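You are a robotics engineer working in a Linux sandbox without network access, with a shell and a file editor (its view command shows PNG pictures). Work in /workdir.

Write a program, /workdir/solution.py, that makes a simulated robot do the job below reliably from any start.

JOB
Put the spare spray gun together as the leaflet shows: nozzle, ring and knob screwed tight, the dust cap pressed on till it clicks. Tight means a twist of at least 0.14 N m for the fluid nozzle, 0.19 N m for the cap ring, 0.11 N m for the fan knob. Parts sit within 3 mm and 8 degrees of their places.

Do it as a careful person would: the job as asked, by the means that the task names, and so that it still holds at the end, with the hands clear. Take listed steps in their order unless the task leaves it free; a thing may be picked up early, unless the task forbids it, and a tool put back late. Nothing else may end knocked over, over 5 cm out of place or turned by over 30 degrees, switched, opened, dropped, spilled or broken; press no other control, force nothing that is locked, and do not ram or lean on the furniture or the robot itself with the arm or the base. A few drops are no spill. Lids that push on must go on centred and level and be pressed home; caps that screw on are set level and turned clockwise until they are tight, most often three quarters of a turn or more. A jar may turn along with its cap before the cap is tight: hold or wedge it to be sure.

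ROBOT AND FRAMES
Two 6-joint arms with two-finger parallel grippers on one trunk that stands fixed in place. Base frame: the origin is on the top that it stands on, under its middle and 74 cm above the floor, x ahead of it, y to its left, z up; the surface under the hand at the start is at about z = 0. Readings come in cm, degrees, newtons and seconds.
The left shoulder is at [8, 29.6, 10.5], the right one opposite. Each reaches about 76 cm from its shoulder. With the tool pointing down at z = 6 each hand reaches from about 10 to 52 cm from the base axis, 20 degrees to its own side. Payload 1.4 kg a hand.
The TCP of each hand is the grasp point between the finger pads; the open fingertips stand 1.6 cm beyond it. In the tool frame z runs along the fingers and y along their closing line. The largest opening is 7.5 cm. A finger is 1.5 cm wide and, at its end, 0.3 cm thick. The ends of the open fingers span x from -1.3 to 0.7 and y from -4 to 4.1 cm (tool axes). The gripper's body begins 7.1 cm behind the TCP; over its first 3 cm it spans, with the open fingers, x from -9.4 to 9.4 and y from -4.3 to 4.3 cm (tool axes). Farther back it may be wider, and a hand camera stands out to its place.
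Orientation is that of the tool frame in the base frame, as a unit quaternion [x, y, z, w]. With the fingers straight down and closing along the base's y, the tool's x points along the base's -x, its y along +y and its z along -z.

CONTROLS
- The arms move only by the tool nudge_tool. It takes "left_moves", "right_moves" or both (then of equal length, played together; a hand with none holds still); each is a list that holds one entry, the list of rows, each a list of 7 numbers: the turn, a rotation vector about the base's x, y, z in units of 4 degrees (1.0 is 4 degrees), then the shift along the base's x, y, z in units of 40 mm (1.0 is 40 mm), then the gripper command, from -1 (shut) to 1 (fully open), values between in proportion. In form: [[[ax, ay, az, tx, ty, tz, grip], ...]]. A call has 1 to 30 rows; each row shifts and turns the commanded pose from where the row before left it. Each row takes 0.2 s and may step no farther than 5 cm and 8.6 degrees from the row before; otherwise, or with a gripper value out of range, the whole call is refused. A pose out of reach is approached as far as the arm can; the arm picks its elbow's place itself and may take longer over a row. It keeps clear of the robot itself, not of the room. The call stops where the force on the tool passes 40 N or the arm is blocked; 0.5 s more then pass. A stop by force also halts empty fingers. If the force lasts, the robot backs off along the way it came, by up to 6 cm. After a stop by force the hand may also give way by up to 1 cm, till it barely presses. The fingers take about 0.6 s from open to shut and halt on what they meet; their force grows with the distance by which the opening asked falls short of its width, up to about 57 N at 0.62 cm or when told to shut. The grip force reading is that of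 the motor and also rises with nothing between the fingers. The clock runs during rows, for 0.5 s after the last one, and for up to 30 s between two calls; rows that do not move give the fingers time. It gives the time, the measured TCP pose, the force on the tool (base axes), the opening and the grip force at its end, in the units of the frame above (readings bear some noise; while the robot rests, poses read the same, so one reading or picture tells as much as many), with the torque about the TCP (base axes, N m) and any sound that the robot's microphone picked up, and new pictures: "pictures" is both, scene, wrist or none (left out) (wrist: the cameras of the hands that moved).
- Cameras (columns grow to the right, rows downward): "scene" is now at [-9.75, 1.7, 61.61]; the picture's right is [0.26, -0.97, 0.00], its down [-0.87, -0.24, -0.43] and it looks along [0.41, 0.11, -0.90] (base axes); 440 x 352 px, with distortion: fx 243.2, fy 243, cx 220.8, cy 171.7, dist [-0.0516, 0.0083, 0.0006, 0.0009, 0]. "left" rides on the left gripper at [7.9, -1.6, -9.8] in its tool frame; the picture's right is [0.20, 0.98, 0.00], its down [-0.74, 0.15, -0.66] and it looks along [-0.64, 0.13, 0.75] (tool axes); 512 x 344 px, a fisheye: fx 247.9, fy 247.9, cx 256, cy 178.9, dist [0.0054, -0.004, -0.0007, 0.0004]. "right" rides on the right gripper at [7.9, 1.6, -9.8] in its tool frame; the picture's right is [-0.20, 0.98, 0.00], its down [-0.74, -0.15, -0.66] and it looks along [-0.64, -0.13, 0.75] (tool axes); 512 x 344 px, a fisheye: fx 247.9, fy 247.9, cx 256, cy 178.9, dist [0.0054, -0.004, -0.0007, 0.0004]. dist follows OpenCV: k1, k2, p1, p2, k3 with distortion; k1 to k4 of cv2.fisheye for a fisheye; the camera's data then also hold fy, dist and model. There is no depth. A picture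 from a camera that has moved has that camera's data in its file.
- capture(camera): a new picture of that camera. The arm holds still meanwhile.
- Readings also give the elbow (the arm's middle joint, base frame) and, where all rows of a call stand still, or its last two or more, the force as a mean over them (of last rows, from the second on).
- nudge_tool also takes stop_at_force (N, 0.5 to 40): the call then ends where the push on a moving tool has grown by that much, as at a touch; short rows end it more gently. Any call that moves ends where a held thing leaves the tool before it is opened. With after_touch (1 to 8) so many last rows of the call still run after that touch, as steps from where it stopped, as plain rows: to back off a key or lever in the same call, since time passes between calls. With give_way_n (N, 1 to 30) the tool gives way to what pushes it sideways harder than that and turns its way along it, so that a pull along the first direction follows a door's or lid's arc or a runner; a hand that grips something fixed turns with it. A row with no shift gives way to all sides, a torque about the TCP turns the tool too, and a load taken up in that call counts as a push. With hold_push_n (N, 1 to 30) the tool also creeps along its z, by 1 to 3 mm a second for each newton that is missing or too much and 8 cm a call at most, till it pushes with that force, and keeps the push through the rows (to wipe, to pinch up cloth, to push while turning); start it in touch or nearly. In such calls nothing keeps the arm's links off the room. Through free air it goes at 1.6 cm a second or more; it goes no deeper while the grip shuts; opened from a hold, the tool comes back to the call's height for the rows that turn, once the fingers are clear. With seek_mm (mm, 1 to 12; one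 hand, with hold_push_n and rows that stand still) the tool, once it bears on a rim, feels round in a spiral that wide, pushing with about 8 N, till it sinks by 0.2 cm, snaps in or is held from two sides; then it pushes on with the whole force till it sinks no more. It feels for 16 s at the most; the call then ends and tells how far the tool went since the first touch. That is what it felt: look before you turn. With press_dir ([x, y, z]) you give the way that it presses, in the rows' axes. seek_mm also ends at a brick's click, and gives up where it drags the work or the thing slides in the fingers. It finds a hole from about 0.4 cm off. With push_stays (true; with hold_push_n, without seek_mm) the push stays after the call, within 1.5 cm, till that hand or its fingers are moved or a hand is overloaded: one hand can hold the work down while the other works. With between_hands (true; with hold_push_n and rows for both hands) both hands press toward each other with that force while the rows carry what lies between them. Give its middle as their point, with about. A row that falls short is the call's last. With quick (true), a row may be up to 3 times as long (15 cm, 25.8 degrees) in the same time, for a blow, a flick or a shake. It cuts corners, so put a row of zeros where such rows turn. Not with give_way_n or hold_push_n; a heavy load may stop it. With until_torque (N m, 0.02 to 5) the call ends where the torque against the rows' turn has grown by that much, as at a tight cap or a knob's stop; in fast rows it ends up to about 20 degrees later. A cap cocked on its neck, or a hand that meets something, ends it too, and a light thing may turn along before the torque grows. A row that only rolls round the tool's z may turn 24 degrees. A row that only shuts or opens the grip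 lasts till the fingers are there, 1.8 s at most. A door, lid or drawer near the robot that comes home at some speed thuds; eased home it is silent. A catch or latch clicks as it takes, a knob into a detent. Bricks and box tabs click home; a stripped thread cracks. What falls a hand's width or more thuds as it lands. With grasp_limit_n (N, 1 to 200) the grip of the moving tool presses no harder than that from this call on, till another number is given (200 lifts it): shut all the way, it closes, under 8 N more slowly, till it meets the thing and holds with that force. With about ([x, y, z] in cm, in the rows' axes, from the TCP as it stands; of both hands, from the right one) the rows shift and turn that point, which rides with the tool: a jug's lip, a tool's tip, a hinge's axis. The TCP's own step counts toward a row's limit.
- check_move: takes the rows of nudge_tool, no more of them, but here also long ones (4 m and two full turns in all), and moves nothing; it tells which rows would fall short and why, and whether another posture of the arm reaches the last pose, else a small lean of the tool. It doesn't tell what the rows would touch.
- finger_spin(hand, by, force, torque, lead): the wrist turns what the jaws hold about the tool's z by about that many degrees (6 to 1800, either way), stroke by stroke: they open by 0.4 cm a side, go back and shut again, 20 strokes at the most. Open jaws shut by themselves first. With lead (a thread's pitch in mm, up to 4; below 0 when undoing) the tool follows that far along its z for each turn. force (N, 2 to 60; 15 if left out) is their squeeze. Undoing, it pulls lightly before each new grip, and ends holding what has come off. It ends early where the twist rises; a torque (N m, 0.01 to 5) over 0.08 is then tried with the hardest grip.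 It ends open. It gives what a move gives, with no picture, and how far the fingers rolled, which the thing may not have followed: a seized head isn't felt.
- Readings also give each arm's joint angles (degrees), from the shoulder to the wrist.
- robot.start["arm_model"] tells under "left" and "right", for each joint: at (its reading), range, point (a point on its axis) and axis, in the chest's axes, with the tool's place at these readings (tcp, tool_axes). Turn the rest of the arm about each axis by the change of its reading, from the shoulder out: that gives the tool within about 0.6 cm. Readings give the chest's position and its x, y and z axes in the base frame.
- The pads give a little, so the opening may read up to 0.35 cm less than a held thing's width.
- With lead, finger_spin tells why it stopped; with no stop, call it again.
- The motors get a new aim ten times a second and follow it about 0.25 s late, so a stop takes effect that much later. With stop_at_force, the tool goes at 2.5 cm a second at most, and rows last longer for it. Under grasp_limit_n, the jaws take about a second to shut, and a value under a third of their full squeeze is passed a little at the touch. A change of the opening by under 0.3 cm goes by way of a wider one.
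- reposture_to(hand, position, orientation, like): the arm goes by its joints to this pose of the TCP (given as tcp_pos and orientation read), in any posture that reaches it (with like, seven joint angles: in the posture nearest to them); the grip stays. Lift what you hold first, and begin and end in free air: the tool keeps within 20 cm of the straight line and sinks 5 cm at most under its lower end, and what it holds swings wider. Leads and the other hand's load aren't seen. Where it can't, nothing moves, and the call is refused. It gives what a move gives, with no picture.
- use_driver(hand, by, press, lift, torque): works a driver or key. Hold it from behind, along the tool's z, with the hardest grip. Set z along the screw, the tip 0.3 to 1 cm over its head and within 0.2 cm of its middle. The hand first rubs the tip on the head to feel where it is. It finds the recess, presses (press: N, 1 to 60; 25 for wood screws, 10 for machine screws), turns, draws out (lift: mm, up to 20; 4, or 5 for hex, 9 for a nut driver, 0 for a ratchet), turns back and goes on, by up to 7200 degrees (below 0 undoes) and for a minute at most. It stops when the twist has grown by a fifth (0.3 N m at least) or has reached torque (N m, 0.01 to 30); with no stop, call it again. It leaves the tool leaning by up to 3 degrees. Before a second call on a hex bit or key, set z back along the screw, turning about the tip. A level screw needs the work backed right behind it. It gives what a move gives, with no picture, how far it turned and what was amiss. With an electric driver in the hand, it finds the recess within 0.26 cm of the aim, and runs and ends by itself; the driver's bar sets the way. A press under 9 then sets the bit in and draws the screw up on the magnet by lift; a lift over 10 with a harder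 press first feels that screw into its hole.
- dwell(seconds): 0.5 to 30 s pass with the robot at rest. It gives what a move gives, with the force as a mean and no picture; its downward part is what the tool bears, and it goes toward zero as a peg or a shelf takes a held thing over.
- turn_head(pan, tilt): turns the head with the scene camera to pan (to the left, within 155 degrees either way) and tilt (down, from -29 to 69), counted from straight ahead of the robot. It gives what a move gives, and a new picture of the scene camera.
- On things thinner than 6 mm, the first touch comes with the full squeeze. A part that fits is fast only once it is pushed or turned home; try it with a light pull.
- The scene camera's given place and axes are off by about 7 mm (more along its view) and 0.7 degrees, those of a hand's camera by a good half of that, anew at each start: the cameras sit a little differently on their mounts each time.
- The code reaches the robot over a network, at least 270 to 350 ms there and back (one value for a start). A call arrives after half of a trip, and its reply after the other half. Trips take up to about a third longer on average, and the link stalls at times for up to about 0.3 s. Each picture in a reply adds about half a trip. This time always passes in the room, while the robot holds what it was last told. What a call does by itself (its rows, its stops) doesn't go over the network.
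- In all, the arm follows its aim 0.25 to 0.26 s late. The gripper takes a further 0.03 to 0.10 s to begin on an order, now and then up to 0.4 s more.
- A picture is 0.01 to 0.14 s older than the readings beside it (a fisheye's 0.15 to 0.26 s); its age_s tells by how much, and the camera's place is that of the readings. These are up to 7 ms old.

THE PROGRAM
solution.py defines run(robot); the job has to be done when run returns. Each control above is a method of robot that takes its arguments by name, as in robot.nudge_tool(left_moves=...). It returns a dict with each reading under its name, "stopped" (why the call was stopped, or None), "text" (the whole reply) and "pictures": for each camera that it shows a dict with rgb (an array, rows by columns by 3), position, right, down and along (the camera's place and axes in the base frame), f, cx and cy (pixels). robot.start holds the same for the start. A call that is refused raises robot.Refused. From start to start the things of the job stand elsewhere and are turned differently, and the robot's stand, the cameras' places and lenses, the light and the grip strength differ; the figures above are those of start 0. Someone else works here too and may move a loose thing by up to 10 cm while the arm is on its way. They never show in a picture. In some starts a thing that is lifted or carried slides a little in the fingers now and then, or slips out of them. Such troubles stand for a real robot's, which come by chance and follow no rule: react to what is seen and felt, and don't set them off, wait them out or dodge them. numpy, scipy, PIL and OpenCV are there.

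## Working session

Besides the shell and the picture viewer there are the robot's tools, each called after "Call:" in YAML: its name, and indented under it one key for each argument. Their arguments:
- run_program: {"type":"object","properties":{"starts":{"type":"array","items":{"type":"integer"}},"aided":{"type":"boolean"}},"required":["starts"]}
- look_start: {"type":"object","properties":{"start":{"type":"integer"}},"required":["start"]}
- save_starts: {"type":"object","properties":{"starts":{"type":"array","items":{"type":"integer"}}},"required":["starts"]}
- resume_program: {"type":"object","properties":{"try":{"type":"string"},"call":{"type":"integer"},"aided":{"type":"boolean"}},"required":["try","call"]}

Start 0 reads:
time_s: 0.0
left_tcp_pos: [38.59, 22.14, 13.64]
left_orientation: [0.0, 1.0, 0.0, -0.012]
left_ft_force: [-0.4, 0.1, 0.6]
left_moment: [-0.02, 0.0, -0.02]
left_finger_gap: 7.51
left_finger_force: 0.1
left_joint angles: [11.8, 25.5, 0.0, 70.9, 84.9, 89.7, 11.9]
left_elbow: [19.11, 27.3, 34.3]
right_tcp_pos: [39.73, -29.63, 12.59]
right_orientation: [-0.003, 1.0, 0.003, -0.012]
right_ft_force: [-0.1, -0.1, 0.3]
right_moment: [0.02, 0.01, -0.01]
right_finger_gap: 7.51
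right_finger_force: 0.0
right_joint angles: [0.4, 26.1, 0.0, 72.5, 82.9, 89.7, 0.1]
right_elbow: [19.61, -29.91, 34.21]
chest position: [0.0, 0.01, 10.5]
chest axes: [[1.0, 0.0, 0.0], [0.0, 1.0, 0.0], [0.0, 0.0, 1.0]]
head pan, tilt: [15.2, 64.6]
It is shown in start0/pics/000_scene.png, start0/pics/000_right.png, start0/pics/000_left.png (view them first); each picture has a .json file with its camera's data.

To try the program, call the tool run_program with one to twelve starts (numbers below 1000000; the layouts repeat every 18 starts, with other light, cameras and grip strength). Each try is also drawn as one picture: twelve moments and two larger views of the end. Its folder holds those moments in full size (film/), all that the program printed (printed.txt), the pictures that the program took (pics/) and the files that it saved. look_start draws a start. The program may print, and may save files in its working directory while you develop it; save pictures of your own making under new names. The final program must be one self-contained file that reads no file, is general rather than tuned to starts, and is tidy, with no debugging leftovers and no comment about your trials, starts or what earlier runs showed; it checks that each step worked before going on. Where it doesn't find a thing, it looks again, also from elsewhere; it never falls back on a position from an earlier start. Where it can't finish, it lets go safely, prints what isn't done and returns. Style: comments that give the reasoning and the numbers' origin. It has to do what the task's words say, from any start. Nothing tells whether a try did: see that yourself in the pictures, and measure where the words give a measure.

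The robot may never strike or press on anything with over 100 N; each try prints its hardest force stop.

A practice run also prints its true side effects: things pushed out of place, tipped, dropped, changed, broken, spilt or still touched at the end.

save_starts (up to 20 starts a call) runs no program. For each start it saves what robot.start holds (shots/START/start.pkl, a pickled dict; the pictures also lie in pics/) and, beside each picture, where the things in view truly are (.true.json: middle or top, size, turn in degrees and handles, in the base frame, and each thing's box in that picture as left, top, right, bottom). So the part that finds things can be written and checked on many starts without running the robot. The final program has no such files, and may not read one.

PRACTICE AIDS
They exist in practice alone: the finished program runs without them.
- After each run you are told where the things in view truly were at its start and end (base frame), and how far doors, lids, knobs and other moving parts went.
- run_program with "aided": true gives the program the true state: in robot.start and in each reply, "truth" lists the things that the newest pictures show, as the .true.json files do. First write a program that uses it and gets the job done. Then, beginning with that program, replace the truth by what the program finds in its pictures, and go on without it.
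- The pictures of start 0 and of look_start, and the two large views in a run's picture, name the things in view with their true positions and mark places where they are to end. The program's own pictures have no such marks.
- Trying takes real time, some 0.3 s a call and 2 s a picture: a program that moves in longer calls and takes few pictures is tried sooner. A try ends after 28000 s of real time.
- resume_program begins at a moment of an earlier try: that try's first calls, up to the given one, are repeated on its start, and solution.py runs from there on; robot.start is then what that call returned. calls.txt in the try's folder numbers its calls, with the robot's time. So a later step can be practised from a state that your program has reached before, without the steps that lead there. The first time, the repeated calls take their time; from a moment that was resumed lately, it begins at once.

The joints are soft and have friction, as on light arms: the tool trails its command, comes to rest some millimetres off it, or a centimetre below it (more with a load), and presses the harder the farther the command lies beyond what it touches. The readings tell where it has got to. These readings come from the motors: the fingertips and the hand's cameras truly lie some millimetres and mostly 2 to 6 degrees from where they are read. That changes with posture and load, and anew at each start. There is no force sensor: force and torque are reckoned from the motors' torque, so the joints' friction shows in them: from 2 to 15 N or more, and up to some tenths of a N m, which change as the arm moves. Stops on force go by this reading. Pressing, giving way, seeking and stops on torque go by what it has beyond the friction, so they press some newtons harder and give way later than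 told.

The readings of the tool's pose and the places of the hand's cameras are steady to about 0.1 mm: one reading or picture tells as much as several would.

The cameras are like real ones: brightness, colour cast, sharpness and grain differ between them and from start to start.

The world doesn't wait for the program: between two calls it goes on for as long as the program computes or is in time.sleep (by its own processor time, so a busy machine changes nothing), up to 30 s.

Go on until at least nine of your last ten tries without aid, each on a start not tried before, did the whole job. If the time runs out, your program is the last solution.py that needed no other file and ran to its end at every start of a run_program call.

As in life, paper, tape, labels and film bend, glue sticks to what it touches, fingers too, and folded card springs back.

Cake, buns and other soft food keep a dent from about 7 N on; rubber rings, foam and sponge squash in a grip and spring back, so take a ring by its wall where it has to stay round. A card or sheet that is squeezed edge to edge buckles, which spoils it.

```bash
cd /workdir; ls -laR . | head -50; cat start0/pics/*.json; nproc; free -g; python3 -c "import cv2, numpy, scipy; print(cv2.__version__, numpy.__version__, scipy.__version__)"; python3 --version
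```

```text
.:
total 16
drwxr-xr-x  4 agent agent 4096 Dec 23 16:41 .
drwxr-xr-x 22 root  root  4096 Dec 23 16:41 ..
drwxr-xr-x  2 agent agent 4096 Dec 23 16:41 pics
drwxr-xr-x  3 agent agent 4096 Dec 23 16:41 start0

./pics:
total 8
drwxr-xr-x 2 agent agent 4096 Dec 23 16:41 .
drwxr-xr-x 4 agent agent 4096 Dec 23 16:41 ..

./start0:
total 12
drwxr-xr-x 3 agent agent 4096 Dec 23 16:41 .
drwxr-xr-x 4 agent agent 4096 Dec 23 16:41 ..
drwxr-xr-x 2 agent agent 4096 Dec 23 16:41 pics

./start0/pics:
total 640
drwxr-xr-x 2 agent agent   4096 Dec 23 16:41 .
drwxr-xr-x 3 agent agent   4096 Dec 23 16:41 ..
-rw-r--r-- 1 agent agent    270 Jan  1  1970 000_left.json
-rw-r--r-- 1 agent agent 227485 Jan  1  1970 000_left.png
-rw-r--r-- 1 agent agent    272 Jan  1  1970 000_right.json
-rw-r--r-- 1 agent agent 206495 Jan  1  1970 000_right.png
-rw-r--r-- 1 agent agent    270 Jan  1  1970 000_scene.json
-rw-r--r-- 1 agent agent 196199 Jan  1  1970 000_scene.png
{"position": [30.99, 20.41, 23.62], "right": [-0.2024, 0.9793, 0.003], "down": [0.7533, 0.1538, 0.6395], "along": [0.6258, 0.1317, -0.7688], "f": 247.9, "cx": 256.0, "cy": 178.9, "fy": 247.9, "dist": [0.0054, -0.004, -0.0007, 0.0004], "model": "fisheye", "age_s": 0.159}{"position": [31.96, -28.24, 22.54], "right": [0.1977, 0.9802, 0.0001], "down": [0.7549, -0.1522, 0.638], "along": [0.6253, -0.1262, -0.7701], "f": 247.9, "cx": 256.0, "cy": 178.9, "fy": 247.9, "dist": [0.0054, -0.004, -0.0007, 0.0004], "model": "fisheye", "age_s": 0.201}{"position": [-9.75, 1.7, 61.61], "right": [0.2616, -0.9652, 0.0], "down": [-0.8716, -0.2362, -0.4296], "along": [0.4146, 0.1124, -0.903], "f": 243.2, "cx": 220.8, "cy": 171.7, "fy": 243.0, "dist": [-0.0516, 0.0083, 0.0006, 0.0009, 0], "model": "radial", "age_s": 0.033}2
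               total        used        free      shared  buff/cache   available
Mem:               3           0           3           0           0           3
Swap:              0           0           0
4.12.0 2.3.5 1.16.1
Python 3.13.15
```

View /workdir/start0/pics/000_scene.png

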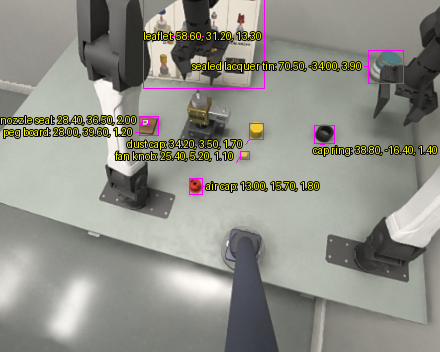

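View /workdir/start0/pics/000_right.png

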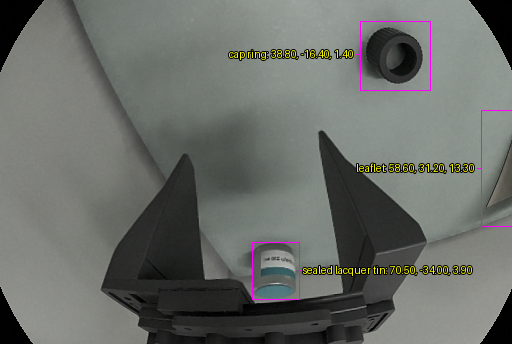

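View /workdir/start0/pics/000_left.png

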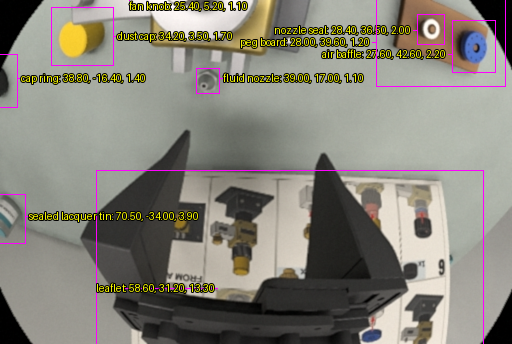

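Call:
save_starts:
  starts: [0,1,2,3,4,5,6,7,8,9,10,11,12,13,14,15,16,17]

```text
shots/0: start.pkl, pics/000_scene.true.json, pics/000_right.true.json, pics/000_left.true.json
shots/1: start.pkl, pics/000_scene.true.json, pics/000_right.true.json, pics/000_left.true.json
shots/2: start.pkl, pics/000_scene.true.json, pics/000_right.true.json, pics/000_left.true.json
shots/3: start.pkl, pics/000_scene.true.json, pics/000_right.true.json, pics/000_left.true.json
shots/4: start.pkl, pics/000_scene.true.json, pics/000_right.true.json, pics/000_left.true.json
shots/5: start.pkl, pics/000_scene.true.json, pics/000_right.true.json, pics/000_left.true.json
shots/6: start.pkl, pics/000_scene.true.json, pics/000_right.true.json, pics/000_left.true.json
shots/7: start.pkl, pics/000_scene.true.json, pics/000_right.true.json, pics/000_left.true.json
shots/8: start.pkl, pics/000_scene.true.json, pics/000_right.true.json, pics/000_left.true.json
shots/9: start.pkl, pics/000_scene.true.json, pics/000_right.true.json, pics/000_left.true.json
shots/10: start.pkl, pics/000_scene.true.json, pics/000_right.true.json, pics/000_left.true.json
shots/11: start.pkl, pics/000_scene.true.json, pics/000_right.true.json, pics/000_left.true.json
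shots/12: start.pkl, pics/000_scene.true.json, pics/000_right.true.json, pics/000_left.true.json
shots/13: start.pkl, pics/000_scene.true.json, pics/000_right.true.json, pics/000_left.true.json
shots/14: start.pkl, pics/000_scene.true.json, pics/000_right.true.json, pics/000_left.true.json
shots/15: start.pkl, pics/000_scene.true.json, pics/000_right.true.json, pics/000_left.true.json
shots/16: start.pkl, pics/000_scene.true.json, pics/000_right.true.json, pics/000_left.true.json
shots/17: start.pkl, pics/000_scene.true.json, pics/000_right.true.json, pics/000_left.true.json
```

Call:
look_start:
  start: 1

```text
time_s: 0.0
left_tcp_pos: [39.71, 29.57, 11.55]
left_orientation: [0.0, 1.0, -0.003, -0.007]
left_ft_force: [-0.3, 0.0, 0.3]
left_moment: [-0.02, 0.0, -0.03]
left_finger_gap: 7.5
left_finger_force: 0.0
left_joint angles: [0.5, 25.3, 0.0, 75.9, 79.7, 89.7, 0.5]
left_elbow: [19.31, 29.9, 34.4]
right_tcp_pos: [39.75, -29.66, 12.09]
right_orientation: [-0.006, 1.0, 0.003, -0.014]
right_ft_force: [0.1, -0.4, -0.1]
right_moment: [0.0, 0.01, 0.0]
right_finger_gap: 7.5
right_finger_force: 0.1
right_joint angles: [0.4, 26.2, 0.0, 73.5, 81.9, 89.6, -0.3]
right_elbow: [19.61, -29.91, 34.21]
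chest position: [0.0, 0.0, 10.51]
chest axes: [[1.0, 0.0, 0.0], [0.0, 1.0, 0.0], [0.0, 0.0, 1.0]]
head pan, tilt: [6.3, 60.4]
pictures: runs/002_start1/pics/000_scene.png, runs/002_start1/pics/000_right.png, runs/002_start1/pics/000_left.png
```

```bash
cd /workdir; ls shots/0/pics; for f in shots/0/pics/*.true.json; do echo $f; cat $f; echo; done; python3 -c "
import pickle
d=pickle.load(open('shots/0/start.pkl','rb'))
for k,v in d.items():
    if k=='pictures':
        for c,p in v.items(): print(c,{kk:(vv.shape if kk=='rgb' else vv) for kk,vv in p.items()})
    else: print(k,repr(v))
"
```

```text
000_left.json
000_left.png
000_left.true.json
000_right.json
000_right.png
000_right.true.json
000_scene.json
000_scene.png
000_scene.true.json
shots/0/pics/000_left.true.json
{"time_s": 0.0, "things": [{"name": "air baffle", "centre": [27.6, 42.6, 2.2], "size": [3.5, 3.5, 0.8], "yaw": -83.0, "tilt": 0, "foot_top_z": [1.8, 2.6], "box": [452, 20, 495, 72]}, {"name": "nozzle seal", "centre": [28.4, 36.5, 2.0], "size": [2.0, 2.0, 0.4], "yaw": -83.0, "tilt": 0, "foot_top_z": [1.8, 2.2], "box": [417, 14, 444, 44]}, {"name": "air cap", "centre": [13.0, 15.7, 1.8], "size": [3.6, 3.6, 3.6], "yaw": -116.0, "tilt": 0, "foot_top_z": [0.0, 3.6]}, {"name": "fluid nozzle", "centre": [39.0, 17.0, 1.1], "size": [1.9, 2.2, 2.2], "yaw": -32.0, "tilt": 0, "foot_top_z": [0.0, 2.2], "box": [196, 68, 219, 93]}, {"name": "cap ring", "centre": [38.8, -16.4, 1.4], "size": [4.8, 4.8, 2.8], "yaw": 117.0, "tilt": 0, "foot_top_z": [0.0, 2.8], "box": [-19, 54, 17, 107]}, {"name": "dust cap", "centre": [34.2, 3.5, 1.7], "size": [3.7, 3.7, 3.4], "yaw": 67.0, "tilt": 0, "foot_top_z": [0.0, 3.5], "box": [51, 7, 113, 65]}, {"name": "fan knob", "centre": [25.4, 5.2, 1.1], "size": [2.4, 2.4, 2.2], "yaw": -107.0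, "tilt": 0, "foot_top_z": [0.0, 2.2], "box": [71, -73, 125, -28]}, {"name": "leaflet", "centre": [58.6, 31.2, 13.3], "size": [42.0, 19.3, 26.5], "yaw": -83.0, "tilt": 0, "foot_top_z": [0.0, 26.5], "box": [96, 170, 483, 401]}, {"name": "peg board", "centre": [28.0, 39.6, 1.2], "size": [12.0, 6.0, 2.4], "yaw": -83.0, "tilt": 0, "foot_top_z": [0.0, 2.4], "box": [376, -18, 505, 86]}, {"name": "sealed lacquer tin", "centre": [70.5, -34.0, 3.9], "size": [7.2, 7.2, 7.7], "yaw": -130.0, "tilt": 0, "foot_top_z": [0.0, 7.7], "box": [-15, 194, 25, 243]}]}
shots/0/pics/000_right.true.json
{"time_s": 0.0, "things": [{"name": "air baffle", "centre": [27.6, 42.6, 2.2], "size": [3.5, 3.5, 0.8], "yaw": -83.0, "tilt": 0, "foot_top_z": [1.8, 2.6]}, {"name": "nozzle seal", "centre": [28.4, 36.5, 2.0], "size": [2.0, 2.0, 0.4], "yaw": -83.0, "tilt": 0, "foot_top_z": [1.8, 2.2]}, {"name": "air cap", "centre": [13.0, 15.7, 1.8], "size": [3.6, 3.6, 3.6], "yaw": -116.0, "tilt": 0, "foot_top_z": [0.0, 3.6]}, {"name": "fluid nozzle", "centre": [39.0, 17.0, 1.1], "size": [1.9, 2.2, 2.2], "yaw": -32.0, "tilt": 0, "foot_top_z": [0.0, 2.2]}, {"name": "cap ring", "centre": [38.8, -16.4, 1.4], "size": [4.8, 4.8, 2.8], "yaw": 117.0, "tilt": 0, "foot_top_z": [0.0, 2.8], "box": [360, 21, 430, 90]}, {"name": "dust cap", "centre": [34.2, 3.5, 1.7], "size": [3.7, 3.7, 3.4], "yaw": 67.0, "tilt": 0, "foot_top_z": [0.0, 3.5]}, {"name": "fan knob", "centre": [25.4, 5.2, 1.1], "size": [2.4, 2.4, 2.2], "yaw": -107.0, "tilt": 0, "foot_top_z": [0.0, 2.2]}, {"name": "leaflet", "centre": [58.6, 31.2, 13.3], "size": [42.0, 19.3, 26.5], "yaw": -83.0, "tilt": 0, "foot_top_z": [0.0, 26.5], "box": [481, 110, 536, 226]}, {"name": "peg board", "centre": [28.0, 39.6, 1.2], "size": [12.0, 6.0, 2.4], "yaw": -83.0, "tilt": 0, "foot_top_z":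 [0.0, 2.4]}, {"name": "sealed lacquer tin", "centre": [70.5, -34.0, 3.9], "size": [7.2, 7.2, 7.7], "yaw": -130.0, "tilt": 0, "foot_top_z": [0.0, 7.7], "box": [252, 242, 299, 299]}]}
shots/0/pics/000_scene.true.json
{"time_s": 0.0, "things": [{"name": "air baffle", "centre": [27.6, 42.6, 2.2], "size": [3.5, 3.5, 0.8], "yaw": -83.0, "tilt": 0, "foot_top_z": [1.8, 2.6]}, {"name": "nozzle seal", "centre": [28.4, 36.5, 2.0], "size": [2.0, 2.0, 0.4], "yaw": -83.0, "tilt": 0, "foot_top_z": [1.8, 2.2], "box": [142, 119, 148, 125]}, {"name": "air cap", "centre": [13.0, 15.7, 1.8], "size": [3.6, 3.6, 3.6], "yaw": -116.0, "tilt": 0, "foot_top_z": [0.0, 3.6], "box": [189, 178, 202, 194]}, {"name": "fluid nozzle", "centre": [39.0, 17.0, 1.1], "size": [1.9, 2.2, 2.2], "yaw": -32.0, "tilt": 0, "foot_top_z": [0.0, 2.2]}, {"name": "cap ring", "centre": [38.8, -16.4, 1.4], "size": [4.8, 4.8, 2.8], "yaw": 117.0, "tilt": 0, "foot_top_z": [0.0, 2.8], "box": [314, 125, 334, 143]}, {"name": "dust cap", "centre": [34.2, 3.5, 1.7], "size": [3.7, 3.7, 3.4], "yaw": 67.0, "tilt": 0, "foot_top_z": [0.0, 3.5], "box": [249, 123, 263, 139]}, {"name": "fan knob", "centre": [25.4, 5.2, 1.1], "size": [2.4, 2.4, 2.2], "yaw": -107.0, "tilt": 0, "foot_top_z": [0.0, 2.2], "box": [240, 151, 249, 159]}, {"name": "leaflet", "centre": [58.6, 31.2, 13.3], "size": [42.0, 19.3, 26.5], "yaw": -83.0, "tilt": 0, "foot_top_z": [0.0, 26.5], "box": [143, -16, 264, 88]}, {"name": "peg board", "centre": [28.0, 39.6, 1.2], "size": [12.0, 6.0, 2.4], "yaw": -83.0, "tilt": 0, "foot_top_z": [0.0, 2.4], "box": [139, 116, 158, 135]}, {"name": "sealed lacquer tin", "centre": [70.5, -34.0, 3.9], "size": [7.2, 7.2, 7.7], "yaw": -130.0, "tilt": 0, "foot_top_z": [0.0, 7.7], "box": [368, 50, 403, 83]}]}
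stopped None
text 'time_s: 0.0\nleft_tcp_pos: [38.59, 22.14, 13.64]\nleft_orientation: [0.0, 1.0, 0.0, -0.012]\nleft_ft_force: [-0.4, 0.1, 0.6]\nleft_moment: [-0.02, 0.0, -0.02]\nleft_finger_gap: 7.51\nleft_finger_force: 0.1\nleft_joint angles: [11.8, 25.5, 0.0, 70.9, 84.9, 89.7, 11.9]\nleft_elbow: [19.11, 27.3, 34.3]\nright_tcp_pos: [39.73, -29.63, 12.59]\nright_orientation: [-0.003, 1.0, 0.003, -0.012]\nright_ft_force: [-0.1, -0.1, 0.3]\nright_moment: [0.02, 0.01, -0.01]\nright_finger_gap: 7.51\nright_finger_force: 0.0\nright_joint angles: [0.4, 26.1, 0.0, 72.5, 82.9, 89.7, 0.1]\nright_elbow: [19.61, -29.91, 34.21]\nchest position: [0.0, 0.01, 10.5]\nchest axes: [[1.0, 0.0, 0.0], [0.0, 1.0, 0.0], [0.0, 0.0, 1.0]]\nhead pan, tilt: [15.2, 64.6]'
time_s 0.0
left_tcp_pos [38.59, 22.14, 13.64]
left_orientation [0.0, 1.0, 0.0, -0.012]
left_ft_force [-0.4, 0.1, 0.6]
left_moment [-0.02, 0.0, -0.02]
left_finger_gap 7.51
left_finger_force 0.1
left_joint angles [11.8, 25.5, 0.0, 70.9, 84.9, 89.7, 11.9]
left_elbow [19.11, 27.3, 34.3]
right_tcp_pos [39.73, -29.63, 12.59]
right_orientation [-0.003, 1.0, 0.003, -0.012]
right_ft_force [-0.1, -0.1, 0.3]
right_moment [0.02, 0.01, -0.01]
right_finger_gap 7.51
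right_finger_force 0.0
right_joint angles [0.4, 26.1, 0.0, 72.5, 82.9, 89.7, 0.1]
right_elbow [19.61, -29.91, 34.21]
chest position [0.0, 0.01, 10.5]
chest axes [[1.0, 0.0, 0.0], [0.0, 1.0, 0.0], [0.0, 0.0, 1.0]]
head pan, tilt [15.2, 64.6]
scene {'position': array([-9.75,  1.7 , 61.61]), 'right': array([ 0.2616, -0.9652,  0.    ]), 'down': array([-0.8716, -0.2362, -0.4296]), 'along': array([ 0.4146,  0.1124, -0.903 ]), 'f': 243.2, 'cx': 220.8, 'cy': 171.7, 'fy': 243.0, 'dist': array([-0.0516,  0.0083,  0.0006,  0.0009,  0.    ]), 'model': 'radial', 'age_s': 0.033, 'rgb': (352, 440, 3)}
right {'position': array([ 31.96, -28.24,  22.54]), 'right': array([1.977e-01, 9.802e-01, 1.000e-04]), 'down': array([ 0.7549, -0.1522,  0.638 ]), 'along': array([ 0.6253, -0.1262, -0.7701]), 'f': 247.9, 'cx': 256.0, 'cy': 178.9, 'fy': 247.9, 'dist': array([ 0.0054, -0.004 , -0.0007,  0.0004]), 'model': 'fisheye', 'age_s': 0.201, 'rgb': (344, 512, 3)}
left {'position': array([30.99, 20.41, 23.62]), 'right': array([-0.2024,  0.9793,  0.003 ]), 'down': array([0.7533, 0.1538, 0.6395]), 'along': array([ 0.6258,  0.1317, -0.7688]), 'f': 247.9, 'cx': 256.0, 'cy': 178.9, 'fy': 247.9, 'dist': array([ 0.0054, -0.004 , -0.0007,  0.0004]), 'model': 'fisheye', 'age_s': 0.159, 'rgb': (344, 512, 3)}
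arm_model {'left': {'at': [11.85, 25.47, 0.0, 70.94, 84.91, 89.68, 11.87], 'range': [[-148.0, 173.0], [-88.0, 118.0], [0.0, 0.0], [2.0, 175.0], [-88.0, 88.0], [2.0, 178.0], [-118.0, 118.0]], 'point': [[6.0, 30.0, -4.09], [7.96, 29.59, 0.0], [7.96, 29.59, 0.0], [19.07, 27.26, 23.84], [43.55, 22.12, 27.07], [47.25, 21.35, 19.58], [43.3, 22.16, 16.14]], 'axis': [[0.0, 0.0, -1.0], [0.2053, 0.9787, 0.0], [0.0, 0.0, 0.0], [0.2053, 0.9787, 0.0], [0.2053, 0.9787, 0.0], [0.9784, -0.2052, -0.023], [0.0237, 0.0007, 0.9997]], 'slides': [False, False, False, False, False, False, False], 'tcp': [38.59, 22.14, 3.15], 'tool_axes': [[-0.9997, -0.0005, 0.0237], [-0.0005, 1.0, -0.0007], [-0.0237, -0.0007, -0.9997]]}, 'right': {'at': [0.45, 26.09, 0.0, 72.47, 82.87, 89.66, 0.09], 'range': [[-148.0, 173.0], [-88.0, 118.0], [0.0, 0.0], [2.0, 175.0], [-88.0, 88.0], [2.0, 178.0], [-118.0, 118.0]], 'point': [[6.0, -30.0, -4.09], [8.0, -29.98, 0.0], [8.0, -29.98, 0.0], [19.61, -29.89, 23.71], [44.73, -29.7, 26.0], [48.49, -29.67, 18.5], [44.46, -29.68, 15.07]], 'axis': [[0.0, 0.0, 1.0], [-0.0078, 1.0, 0.0], [0.0, 0.0, 0.0], [-0.0078, 1.0, 0.0], [-0.0078, 1.0, 0.0], [-0.9997, -0.0078, 0.0249], [-0.025, 0.0058, -0.9997]], 'slides': [False, False, False, False, False, False, False], 'tcp': [39.73, -29.63, 2.09], 'tool_axes': [[-0.9997, -0.0062, 0.0249], [-0.0061, 1.0, 0.0059], [-0.025, 0.0058, -0.9997]]}}
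```

View /workdir/runs/002_start1/pics/000_scene.png

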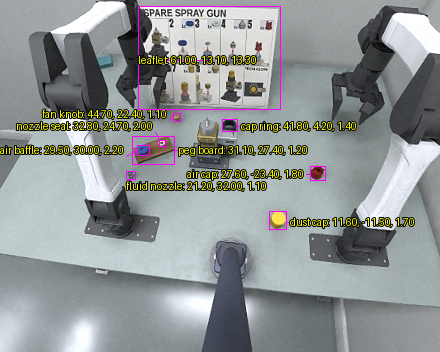

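```bash
cd /workdir; mkdir -p tmp; cat > tmp/mont.py <<'E'
import pickle, numpy as np, cv2, json
ims=[]
for s in range(18):
    d=pickle.load(open(f'shots/{s}/start.pkl','rb'))
    im=d['pictures']['scene']['rgb'].copy()
    cv2.putText(im,str(s),(5,340),0,0.8,(255,0,0),2)
    ims.append(im)
    t=json.load(open(f'shots/{s}/pics/000_scene.true.json'))
    print(s, d['head pan, tilt'], d['pictures']['scene']['position'], d['left_tcp_pos'], d['right_tcp_pos'])
    for th in t['things']:
        print('    ',th['name'],th['centre'],th['size'],th['yaw'],th['tilt'],'box' in th)
for k in range(2):
    m=np.vstack([np.hstack(ims[k*9+i*3:k*9+i*3+3]) for i in range(3)])
    cv2.imwrite(f'tmp/m{k}.png',m[...,::-1])
E
python3 tmp/mont.py
```

```text
0 [15.2, 64.6] [-9.75  1.7  61.61] [38.59, 22.14, 13.64] [39.73, -29.63, 12.59]
     air baffle [27.6, 42.6, 2.2] [3.5, 3.5, 0.8] -83.0 0 False
     nozzle seal [28.4, 36.5, 2.0] [2.0, 2.0, 0.4] -83.0 0 True
     air cap [13.0, 15.7, 1.8] [3.6, 3.6, 3.6] -116.0 0 True
     fluid nozzle [39.0, 17.0, 1.1] [1.9, 2.2, 2.2] -32.0 0 False
     cap ring [38.8, -16.4, 1.4] [4.8, 4.8, 2.8] 117.0 0 True
     dust cap [34.2, 3.5, 1.7] [3.7, 3.7, 3.4] 67.0 0 True
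     fan knob [25.4, 5.2, 1.1] [2.4, 2.4, 2.2] -107.0 0 True
     leaflet [58.6, 31.2, 13.3] [42.0, 19.3, 26.5] -83.0 0 True
     peg board [28.0, 39.6, 1.2] [12.0, 6.0, 2.4] -83.0 0 True
     sealed lacquer tin [70.5, -34.0, 3.9] [7.2, 7.2, 7.7] -130.0 0 True
1 [6.3, 60.4] [-9.02  0.77 62.1 ] [39.71, 29.57, 11.55] [39.75, -29.66, 12.09]
     air baffle [29.5, 30.0, 2.2] [3.5, 3.5, 0.8] -59.0 0 True
     nozzle seal [32.8, 24.7, 2.0] [2.0, 2.0, 0.4] -59.0 0 True
     air cap [27.6, -23.4, 1.8] [3.6, 3.6, 3.6] -117.0 0 True
     fluid nozzle [21.2, 32.0, 1.1] [1.9, 2.2, 2.2] 136.0 0 True
     cap ring [41.8, 4.2, 1.4] [4.8, 4.8, 2.8] -16.0 0 True
     dust cap [11.6, -11.5, 1.7] [3.7, 3.7, 3.4] 149.0 0 True
     fan knob [44.7, 22.4, 1.1] [2.4, 2.4, 2.2] -168.0 0 True
     peg board [31.1, 27.4, 1.2] [12.0, 6.0, 2.4] -59.0 0 True
     leaflet [61.0, 13.1, 13.3] [42.0, 19.3, 26.5] -87.0 0 True
     sealed lacquer tin [70.5, -44.0, 3.9] [7.2, 7.2, 7.7] -130.0 0 False
2 [-5.1, 58.1] [-8.72 -0.65 62.38] [39.87, 29.62, 12.04] [39.66, -29.59, 12.06]
     air baffle [26.6, 21.1, 2.2] [3.5, 3.5, 0.8] -90.0 0 True
     nozzle seal [26.6, 14.9, 2.0] [2.0, 2.0, 0.4] -90.0 0 False
     air cap [20.2, 6.2, 1.8] [3.6, 3.6, 3.6] 96.0 0 True
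     fluid nozzle [40.3, 1.3, 1.1] [1.9, 2.2, 2.2] 143.0 0 False
     cap ring [35.7, -15.1, 1.4] [4.8, 4.8, 2.8] -46.0 0 True
     dust cap [42.0, -33.6, 1.7] [3.7, 3.7, 3.4] 75.0 0 True
     fan knob [40.2, 11.3, 1.1] [2.4, 2.4, 2.2] -102.0 0 True
     peg board [26.6, 18.1, 1.2] [12.0, 6.0, 2.4] -90.0 0 True
     leaflet [61.2, -6.1, 13.3] [42.0, 19.3, 26.5] -104.0 0 True
     sealed lacquer tin [70.5, -49.0, 3.9] [7.2, 7.2, 7.7] -130.0 0 True
     painted swatch [71.5, 56.0, 0.9] [10.0, 5.6, 1.8] -65.0 0 True
3 [-14.9, 60.7] [-8.97 -1.87 61.55] [30.66, 29.64, 11.8] [39.7, -29.62, 12.13]
     air baffle [12.3, -2.6, 2.2] [3.5, 3.5, 0.8] -29.0 0 True
     nozzle seal [17.8, -5.6, 2.0] [2.0, 2.0, 0.4] -29.0 0 True
     air cap [32.7, -5.4, 1.8] [3.6, 3.6, 3.6] -88.0 0 True
     fluid nozzle [10.7, 5.4, 1.1] [1.9, 2.2, 2.2] 166.0 0 True
     cap ring [23.9, -31.1, 1.4] [4.8, 4.8, 2.8] -168.0 0 True
     dust cap [36.9, -29.8, 1.7] [3.7, 3.7, 3.4] -42.0 0 True
     fan knob [39.6, -24.7, 1.1] [2.4, 2.4, 2.2] 21.0 0 True
     painted swatch [21.6, 51.3, 0.9] [10.0, 5.6, 1.8] -20.0 0 True
     leaflet [51.6, 1.2, 13.3] [42.0, 19.3, 26.5] -41.0 0 True
     peg board [15.0, -4.1, 1.2] [12.0, 6.0, 2.4] -29.0 0 True
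4 [12.3, 66.3] [-9.92  1.33 61.41] [39.73, 29.56, 12.0] [39.67, -29.64, 12.58]
     air baffle [32.2, 31.1, 2.2] [3.5, 3.5, 0.8] -89.0 0 True
     nozzle seal [32.2, 24.9, 2.0] [2.0, 2.0, 0.4] -89.0 0 False
     air cap [12.6, 0.4, 1.8] [3.6, 3.6, 3.6] 71.0 0 True
     fluid nozzle [40.9, 20.9, 1.1] [1.9, 2.2, 2.2] 35.0 0 True
     cap ring [25.8, -16.6, 1.4] [4.8, 4.8, 2.8] 174.0 0 True
     dust cap [40.9, 8.1, 1.7] [3.7, 3.7, 3.4] -42.0 0 True
     fan knob [40.4, -20.3, 1.1] [2.4, 2.4, 2.2] -112.0 0 True
     peg board [32.2, 28.1, 1.2] [12.0, 6.0, 2.4] -89.0 0 True
     leaflet [58.0, -6.8, 13.3] [42.0, 19.3, 26.5] -84.0 0 True
     sealed lacquer tin [70.5, -49.0, 3.9] [7.2, 7.2, 7.7] -130.0 0 True
     painted swatch [71.5, 56.0, 0.9] [10.0, 5.6, 1.8] -65.0 0 True
5 [24.5, 56.2] [-9.14  3.12 62.62] [39.78, 29.56, 11.7] [39.7, -29.61, 12.06]
     air baffle [20.1, 42.3, 2.2] [3.5, 3.5, 0.8] -62.0 0 False
     nozzle seal [23.0, 36.8, 2.0] [2.0, 2.0, 0.4] -62.0 0 False
     air cap [21.2, 9.9, 1.8] [3.6, 3.6, 3.6] 95.0 0 True
     fluid nozzle [34.0, 31.3, 1.1] [1.9, 2.2, 2.2] 8.0 0 True
     cap ring [31.7, 6.7, 1.4] [4.8, 4.8, 2.8] -112.0 0 True
     dust cap [55.2, -1.7, 1.7] [3.7, 3.7, 3.4] -13.0 0 True
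     fan knob [18.7, 17.6, 1.1] [2.4, 2.4, 2.2] 83.0 0 True
     leaflet [57.2, 27.8, 13.3] [42.0, 19.3, 26.5] -76.0 0 True
     peg board [21.5, 39.7, 1.2] [12.0, 6.0, 2.4] -62.0 0 True
     sealed lacquer tin [70.5, -34.0, 3.9] [7.2, 7.2, 7.7] -130.0 0 True
6 [14.6, 56.9] [-8.78  1.88 62.54] [38.58, 22.14, 14.63] [39.73, -29.64, 12.06]
     air baffle [33.5, 45.9, 2.2] [3.5, 3.5, 0.8] -91.0 0 False
     nozzle seal [33.4, 39.7, 2.0] [2.0, 2.0, 0.4] -91.0 0 False
     air cap [31.3, -18.2, 1.8] [3.6, 3.6, 3.6] -149.0 0 True
     fluid nozzle [13.5, 43.5, 1.1] [1.9, 2.2, 2.2] 129.0 0 True
     cap ring [24.1, 28.6, 1.4] [4.8, 4.8, 2.8] -65.0 0 True
     dust cap [13.5, -7.0, 1.7] [3.7, 3.7, 3.4] 29.0 0 True
     fan knob [28.3, 3.4, 1.1] [2.4, 2.4, 2.2] 75.0 0 True
     leaflet [55.5, 7.7, 13.3] [42.0, 19.3, 26.5] -86.0 0 True
     peg board [33.5, 42.9, 1.2] [12.0, 6.0, 2.4] -91.0 0 True
     sealed lacquer tin [70.5, -34.0, 3.9] [7.2, 7.2, 7.7] -130.0 0 True
7 [0.8, 59.6] [-8.88  0.1  62.2 ] [39.57, 29.61, 11.94] [39.53, -29.58, 12.21]
     air baffle [26.2, 27.3, 2.2] [3.5, 3.5, 0.8] -81.0 0 True
     nozzle seal [27.1, 21.2, 2.0] [2.0, 2.0, 0.4] -81.0 0 True
     air cap [42.2, -31.4, 1.8] [3.6, 3.6, 3.6] -123.0 0 True
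     fluid nozzle [38.1, 12.1, 1.1] [1.9, 2.2, 2.2] -83.0 0 True
     cap ring [23.7, -19.7, 1.4] [4.8, 4.8, 2.8] 97.0 0 True
     dust cap [15.4, -8.4, 1.7] [3.7, 3.7, 3.4] 4.0 0 True
     fan knob [31.1, -29.7, 1.1] [2.4, 2.4, 2.2] 82.0 0 True
     peg board [26.6, 24.3, 1.2] [12.0, 6.0, 2.4] -81.0 0 True
     leaflet [54.1, 5.8, 13.3] [42.0, 19.3, 26.5] -87.0 0 True
     sealed lacquer tin [65.5, -49.0, 3.9] [7.2, 7.2, 7.7] -130.0 0 True
     painted swatch [66.5, 56.0, 0.9] [10.0, 5.6, 1.8] -65.0 0 True
8 [4.7, 61.4] [-9.13  0.56 61.98] [39.78, 29.61, 11.47] [39.75, -29.67, 12.12]
     air baffle [21.7, 29.1, 2.2] [3.5, 3.5, 0.8] -71.0 0 True
     nozzle seal [23.7, 23.2, 2.0] [2.0, 2.0, 0.4] -71.0 0 False
     air cap [38.1, 6.9, 1.8] [3.6, 3.6, 3.6] 170.0 0 True
     fluid nozzle [11.2, 12.0, 1.1] [1.9, 2.2, 2.2] 57.0 0 True
     cap ring [33.8, -15.4, 1.4] [4.8, 4.8, 2.8] 92.0 0 True
     dust cap [11.5, -3.8, 1.7] [3.7, 3.7, 3.4] 8.0 0 True
     fan knob [24.7, -13.9, 1.1] [2.4, 2.4, 2.2] -108.0 0 True
     peg board [22.7, 26.3, 1.2] [12.0, 6.0, 2.4] -71.0 0 True
     leaflet [56.7, 2.4, 13.3] [42.0, 19.3, 26.5] -93.0 0 True
     sealed lacquer tin [65.5, -49.0, 3.9] [7.2, 7.2, 7.7] -130.0 0 True
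     painted swatch [66.5, 56.0, 0.9] [10.0, 5.6, 1.8] -65.0 0 True
9 [-11.2, 65.7] [-9.81 -1.23 61.48] [39.31, 29.61, 11.57] [39.69, -29.55, 12.07]
     air baffle [31.7, 29.1, 2.2] [3.5, 3.5, 0.8] -85.0 0 True
     nozzle seal [32.2, 23.0, 2.0] [2.0, 2.0, 0.4] -85.0 0 False
     air cap [14.9, -7.1, 1.8] [3.6, 3.6, 3.6] 108.0 0 True
     fluid nozzle [35.4, 14.1, 1.1] [1.9, 2.2, 2.2] 22.0 0 True
     cap ring [24.2, -33.6, 1.4] [4.8, 4.8, 2.8] 94.0 0 True
     dust cap [22.9, 16.4, 1.7] [3.7, 3.7, 3.4] 128.0 0 True
     fan knob [47.8, -15.6, 1.1] [2.4, 2.4, 2.2] -136.0 0 True
     peg board [32.0, 26.1, 1.2] [12.0, 6.0, 2.4] -85.0 0 True
     leaflet [54.2, 15.3, 13.3] [42.0, 19.3, 26.5] -88.0 0 True
     sealed lacquer tin [65.5, -49.0, 3.9] [7.2, 7.2, 7.7] -130.0 0 True
     painted swatch [66.5, 56.0, 0.9] [10.0, 5.6, 1.8] -65.0 0 True
10 [-4.6, 50.1] [-7.81 -0.66 63.48] [30.47, 29.63, 12.85] [39.75, -29.63, 12.07]
     air baffle [16.5, 4.4, 2.2] [3.5, 3.5, 0.8] -81.0 0 True
     air cap [26.0, -29.0, 1.8] [3.6, 3.6, 3.6] 40.0 0 True
     fluid nozzle [35.0, -25.4, 1.1] [1.9, 2.2, 2.2] -128.0 0 True
     cap ring [37.7, -7.0, 1.4] [4.8, 4.8, 2.8] 74.0 0 True
     dust cap [50.1, -23.6, 1.7] [3.7, 3.7, 3.4] -51.0 0 True
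     fan knob [30.1, -1.3, 1.1] [2.4, 2.4, 2.2] -44.0 0 True
     painted swatch [21.6, 51.3, 0.9] [10.0, 5.6, 1.8] -20.0 0 False
     leaflet [54.4, 0.4, 13.3] [42.0, 19.3, 26.5] -51.0 0 True
     peg board [17.0, 1.4, 1.2] [12.0, 6.0, 2.4] -81.0 0 True
11 [-12.1, 55.3] [-8.53 -1.6  62.74] [39.65, 29.56, 11.48] [39.66, -29.62, 12.05]
     air baffle [33.5, 18.1, 2.2] [3.5, 3.5, 0.8] -83.0 0 True
     nozzle seal [34.2, 12.0, 2.0] [2.0, 2.0, 0.4] -83.0 0 False
     air cap [14.7, 7.0, 1.8] [3.6, 3.6, 3.6] -77.0 0 True
     fluid nozzle [17.5, -5.9, 1.1] [1.9, 2.2, 2.2] 20.0 0 True
     cap ring [27.4, -21.5, 1.4] [4.8, 4.8, 2.8] 104.0 0 True
     fan knob [16.6, -23.2, 1.1] [2.4, 2.4, 2.2] 137.0 0 True
     peg board [33.9, 15.2, 1.2] [12.0, 6.0, 2.4] -83.0 0 True
     leaflet [56.5, 7.9, 13.3] [42.0, 19.3, 26.5] -94.0 0 True
     sealed lacquer tin [65.5, -49.0, 3.9] [7.2, 7.2, 7.7] -130.0 0 True
     painted swatch [66.5, 56.0, 0.9] [10.0, 5.6, 1.8] -65.0 0 True
12 [5.0, 56.0] [-8.46  0.66 62.67] [39.81, 29.56, 11.09] [39.81, -29.56, 12.14]
     air baffle [36.0, 33.8, 2.2] [3.5, 3.5, 0.8] -87.0 0 True
     nozzle seal [36.3, 27.6, 2.0] [2.0, 2.0, 0.4] -87.0 0 False
     air cap [10.7, -14.8, 1.8] [3.6, 3.6, 3.6] 115.0 0 True
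     fluid nozzle [26.0, 4.3, 1.1] [1.9, 2.2, 2.2] 13.0 0 True
     cap ring [9.5, -5.0, 1.4] [4.8, 4.8, 2.8] -133.0 0 True
     dust cap [16.7, 11.2, 1.7] [3.7, 3.7, 3.4] 97.0 0 True
     fan knob [31.4, 0.5, 1.1] [2.4, 2.4, 2.2] -40.0 0 True
     peg board [36.2, 30.8, 1.2] [12.0, 6.0, 2.4] -87.0 0 True
     leaflet [61.3, 6.4, 13.3] [42.0, 19.3, 26.5] -72.0 0 True
     sealed lacquer tin [70.5, -39.0, 3.9] [7.2, 7.2, 7.7] -130.0 0 True
13 [0.1, 59.5] [-8.86e+00  2.00e-02  6.22e+01] [39.64, 29.6, 11.55] [39.7, -29.61, 12.16]
     air baffle [18.7, 22.6, 2.2] [3.5, 3.5, 0.8] -101.0 0 True
     air cap [37.4, 18.0, 1.8] [3.6, 3.6, 3.6] -176.0 0 True
     fluid nozzle [34.9, 29.4, 1.1] [1.9, 2.2, 2.2] 41.0 0 True
     cap ring [13.9, -1.5, 1.4] [4.8, 4.8, 2.8] 165.0 0 True
     dust cap [21.8, -30.5, 1.7] [3.7, 3.7, 3.4] 150.0 0 True
     fan knob [22.0, 3.4, 1.1] [2.4, 2.4, 2.2] -123.0 0 True
     leaflet [58.9, 20.4, 13.3] [42.0, 19.3, 26.5] -82.0 0 True
     peg board [18.2, 19.7, 1.2] [12.0, 6.0, 2.4] -101.0 0 True
     sealed lacquer tin [70.5, -44.0, 3.9] [7.2, 7.2, 7.7] -130.0 0 False
14 [9.5, 58.2] [-8.8   1.2  62.38] [39.63, 29.59, 11.53] [39.71, -29.62, 12.08]
     air baffle [21.2, 38.1, 2.2] [3.5, 3.5, 0.8] -122.0 0 False
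     air cap [31.8, -24.9, 1.8] [3.6, 3.6, 3.6] -149.0 0 True
     fluid nozzle [21.6, 2.9, 1.1] [1.9, 2.2, 2.2] 97.0 0 True
     cap ring [14.7, -4.7, 1.4] [4.8, 4.8, 2.8] 160.0 0 True
     dust cap [33.9, 7.8, 1.7] [3.7, 3.7, 3.4] 91.0 0 True
     fan knob [28.5, 28.4, 1.1] [2.4, 2.4, 2.2] -122.0 0 True
     leaflet [53.5, 22.7, 13.3] [42.0, 19.3, 26.5] -88.0 0 True
     peg board [19.6, 35.6, 1.2] [12.0, 6.0, 2.4] -122.0 0 True
     sealed lacquer tin [65.5, -39.0, 3.9] [7.2, 7.2, 7.7] -130.0 0 True
15 [10.4, 56.6] [-8.63  1.36 62.58] [39.43, 29.62, 12.04] [39.72, -29.63, 12.57]
     air baffle [16.9, 21.7, 2.2] [3.5, 3.5, 0.8] -66.0 0 True
     nozzle seal [19.4, 16.0, 2.0] [2.0, 2.0, 0.4] -66.0 0 True
     air cap [27.3, -13.9, 1.8] [3.6, 3.6, 3.6] -136.0 0 True
     fluid nozzle [37.2, 34.5, 1.1] [1.9, 2.2, 2.2] 14.0 0 True
     cap ring [28.7, -26.6, 1.4] [4.8, 4.8, 2.8] -143.0 0 True
     dust cap [18.9, 3.1, 1.7] [3.7, 3.7, 3.4] 70.0 0 True
     fan knob [36.3, -12.6, 1.1] [2.4, 2.4, 2.2] -99.0 0 True
     peg board [18.1, 18.9, 1.2] [12.0, 6.0, 2.4] -66.0 0 True
     leaflet [56.6, -3.9, 13.3] [42.0, 19.3, 26.5] -92.0 0 True
     sealed lacquer tin [65.5, -49.0, 3.9] [7.2, 7.2, 7.7] -130.0 0 True
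     painted swatch [66.5, 56.0, 0.9] [10.0, 5.6, 1.8] -65.0 0 True
16 [10.2, 57.1] [-8.69  1.31 62.51] [39.59, 29.56, 13.73] [39.59, -29.62, 12.19]
     air baffle [31.3, 46.8, 2.2] [3.5, 3.5, 0.8] -89.0 0 False
     nozzle seal [31.4, 40.6, 2.0] [2.0, 2.0, 0.4] -89.0 0 True
     air cap [25.3, 3.4, 1.8] [3.6, 3.6, 3.6] 55.0 0 True
     fluid nozzle [22.3, 30.3, 1.1] [1.9, 2.2, 2.2] -130.0 0 True
     cap ring [21.3, -15.4, 1.4] [4.8, 4.8, 2.8] -179.0 0 True
     dust cap [37.6, 9.6, 1.7] [3.7, 3.7, 3.4] 38.0 0 True
     fan knob [45.8, 6.6, 1.1] [2.4, 2.4, 2.2] 12.0 0 True
     leaflet [57.1, 31.9, 13.3] [42.0, 19.3, 26.5] -93.0 0 True
     peg board [31.4, 43.8, 1.2] [12.0, 6.0, 2.4] -89.0 0 True
     sealed lacquer tin [70.5, -34.0, 3.9] [7.2, 7.2, 7.7] -130.0 0 True
17 [-24.1, 53.3] [-8.81 -3.22 63.03] [30.53, 29.69, 12.61] [30.56, -29.65, 12.48]
     air baffle [14.4, -6.9, 2.2] [3.5, 3.5, 0.8] -69.0 0 True
     nozzle seal [16.6, -12.7, 2.0] [2.0, 2.0, 0.4] -69.0 0 True
     fluid nozzle [48.0, -14.3, 1.1] [1.9, 2.2, 2.2] -151.0 0 True
     cap ring [43.6, -34.7, 1.4] [4.8, 4.8, 2.8] -113.0 0 True
     dust cap [52.1, -35.9, 1.7] [3.7, 3.7, 3.4] 129.0 0 True
     fan knob [35.0, -32.5, 1.1] [2.4, 2.4, 2.2] 115.0 0 True
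     painted swatch [28.6, 44.2, 0.9] [10.0, 5.6, 1.8] -20.0 0 True
     peg board [15.5, -9.7, 1.2] [12.0, 6.0, 2.4] -69.0 0 True
     leaflet [60.3, 0.2, 13.3] [42.0, 19.3, 26.5] -51.0 0 True
```

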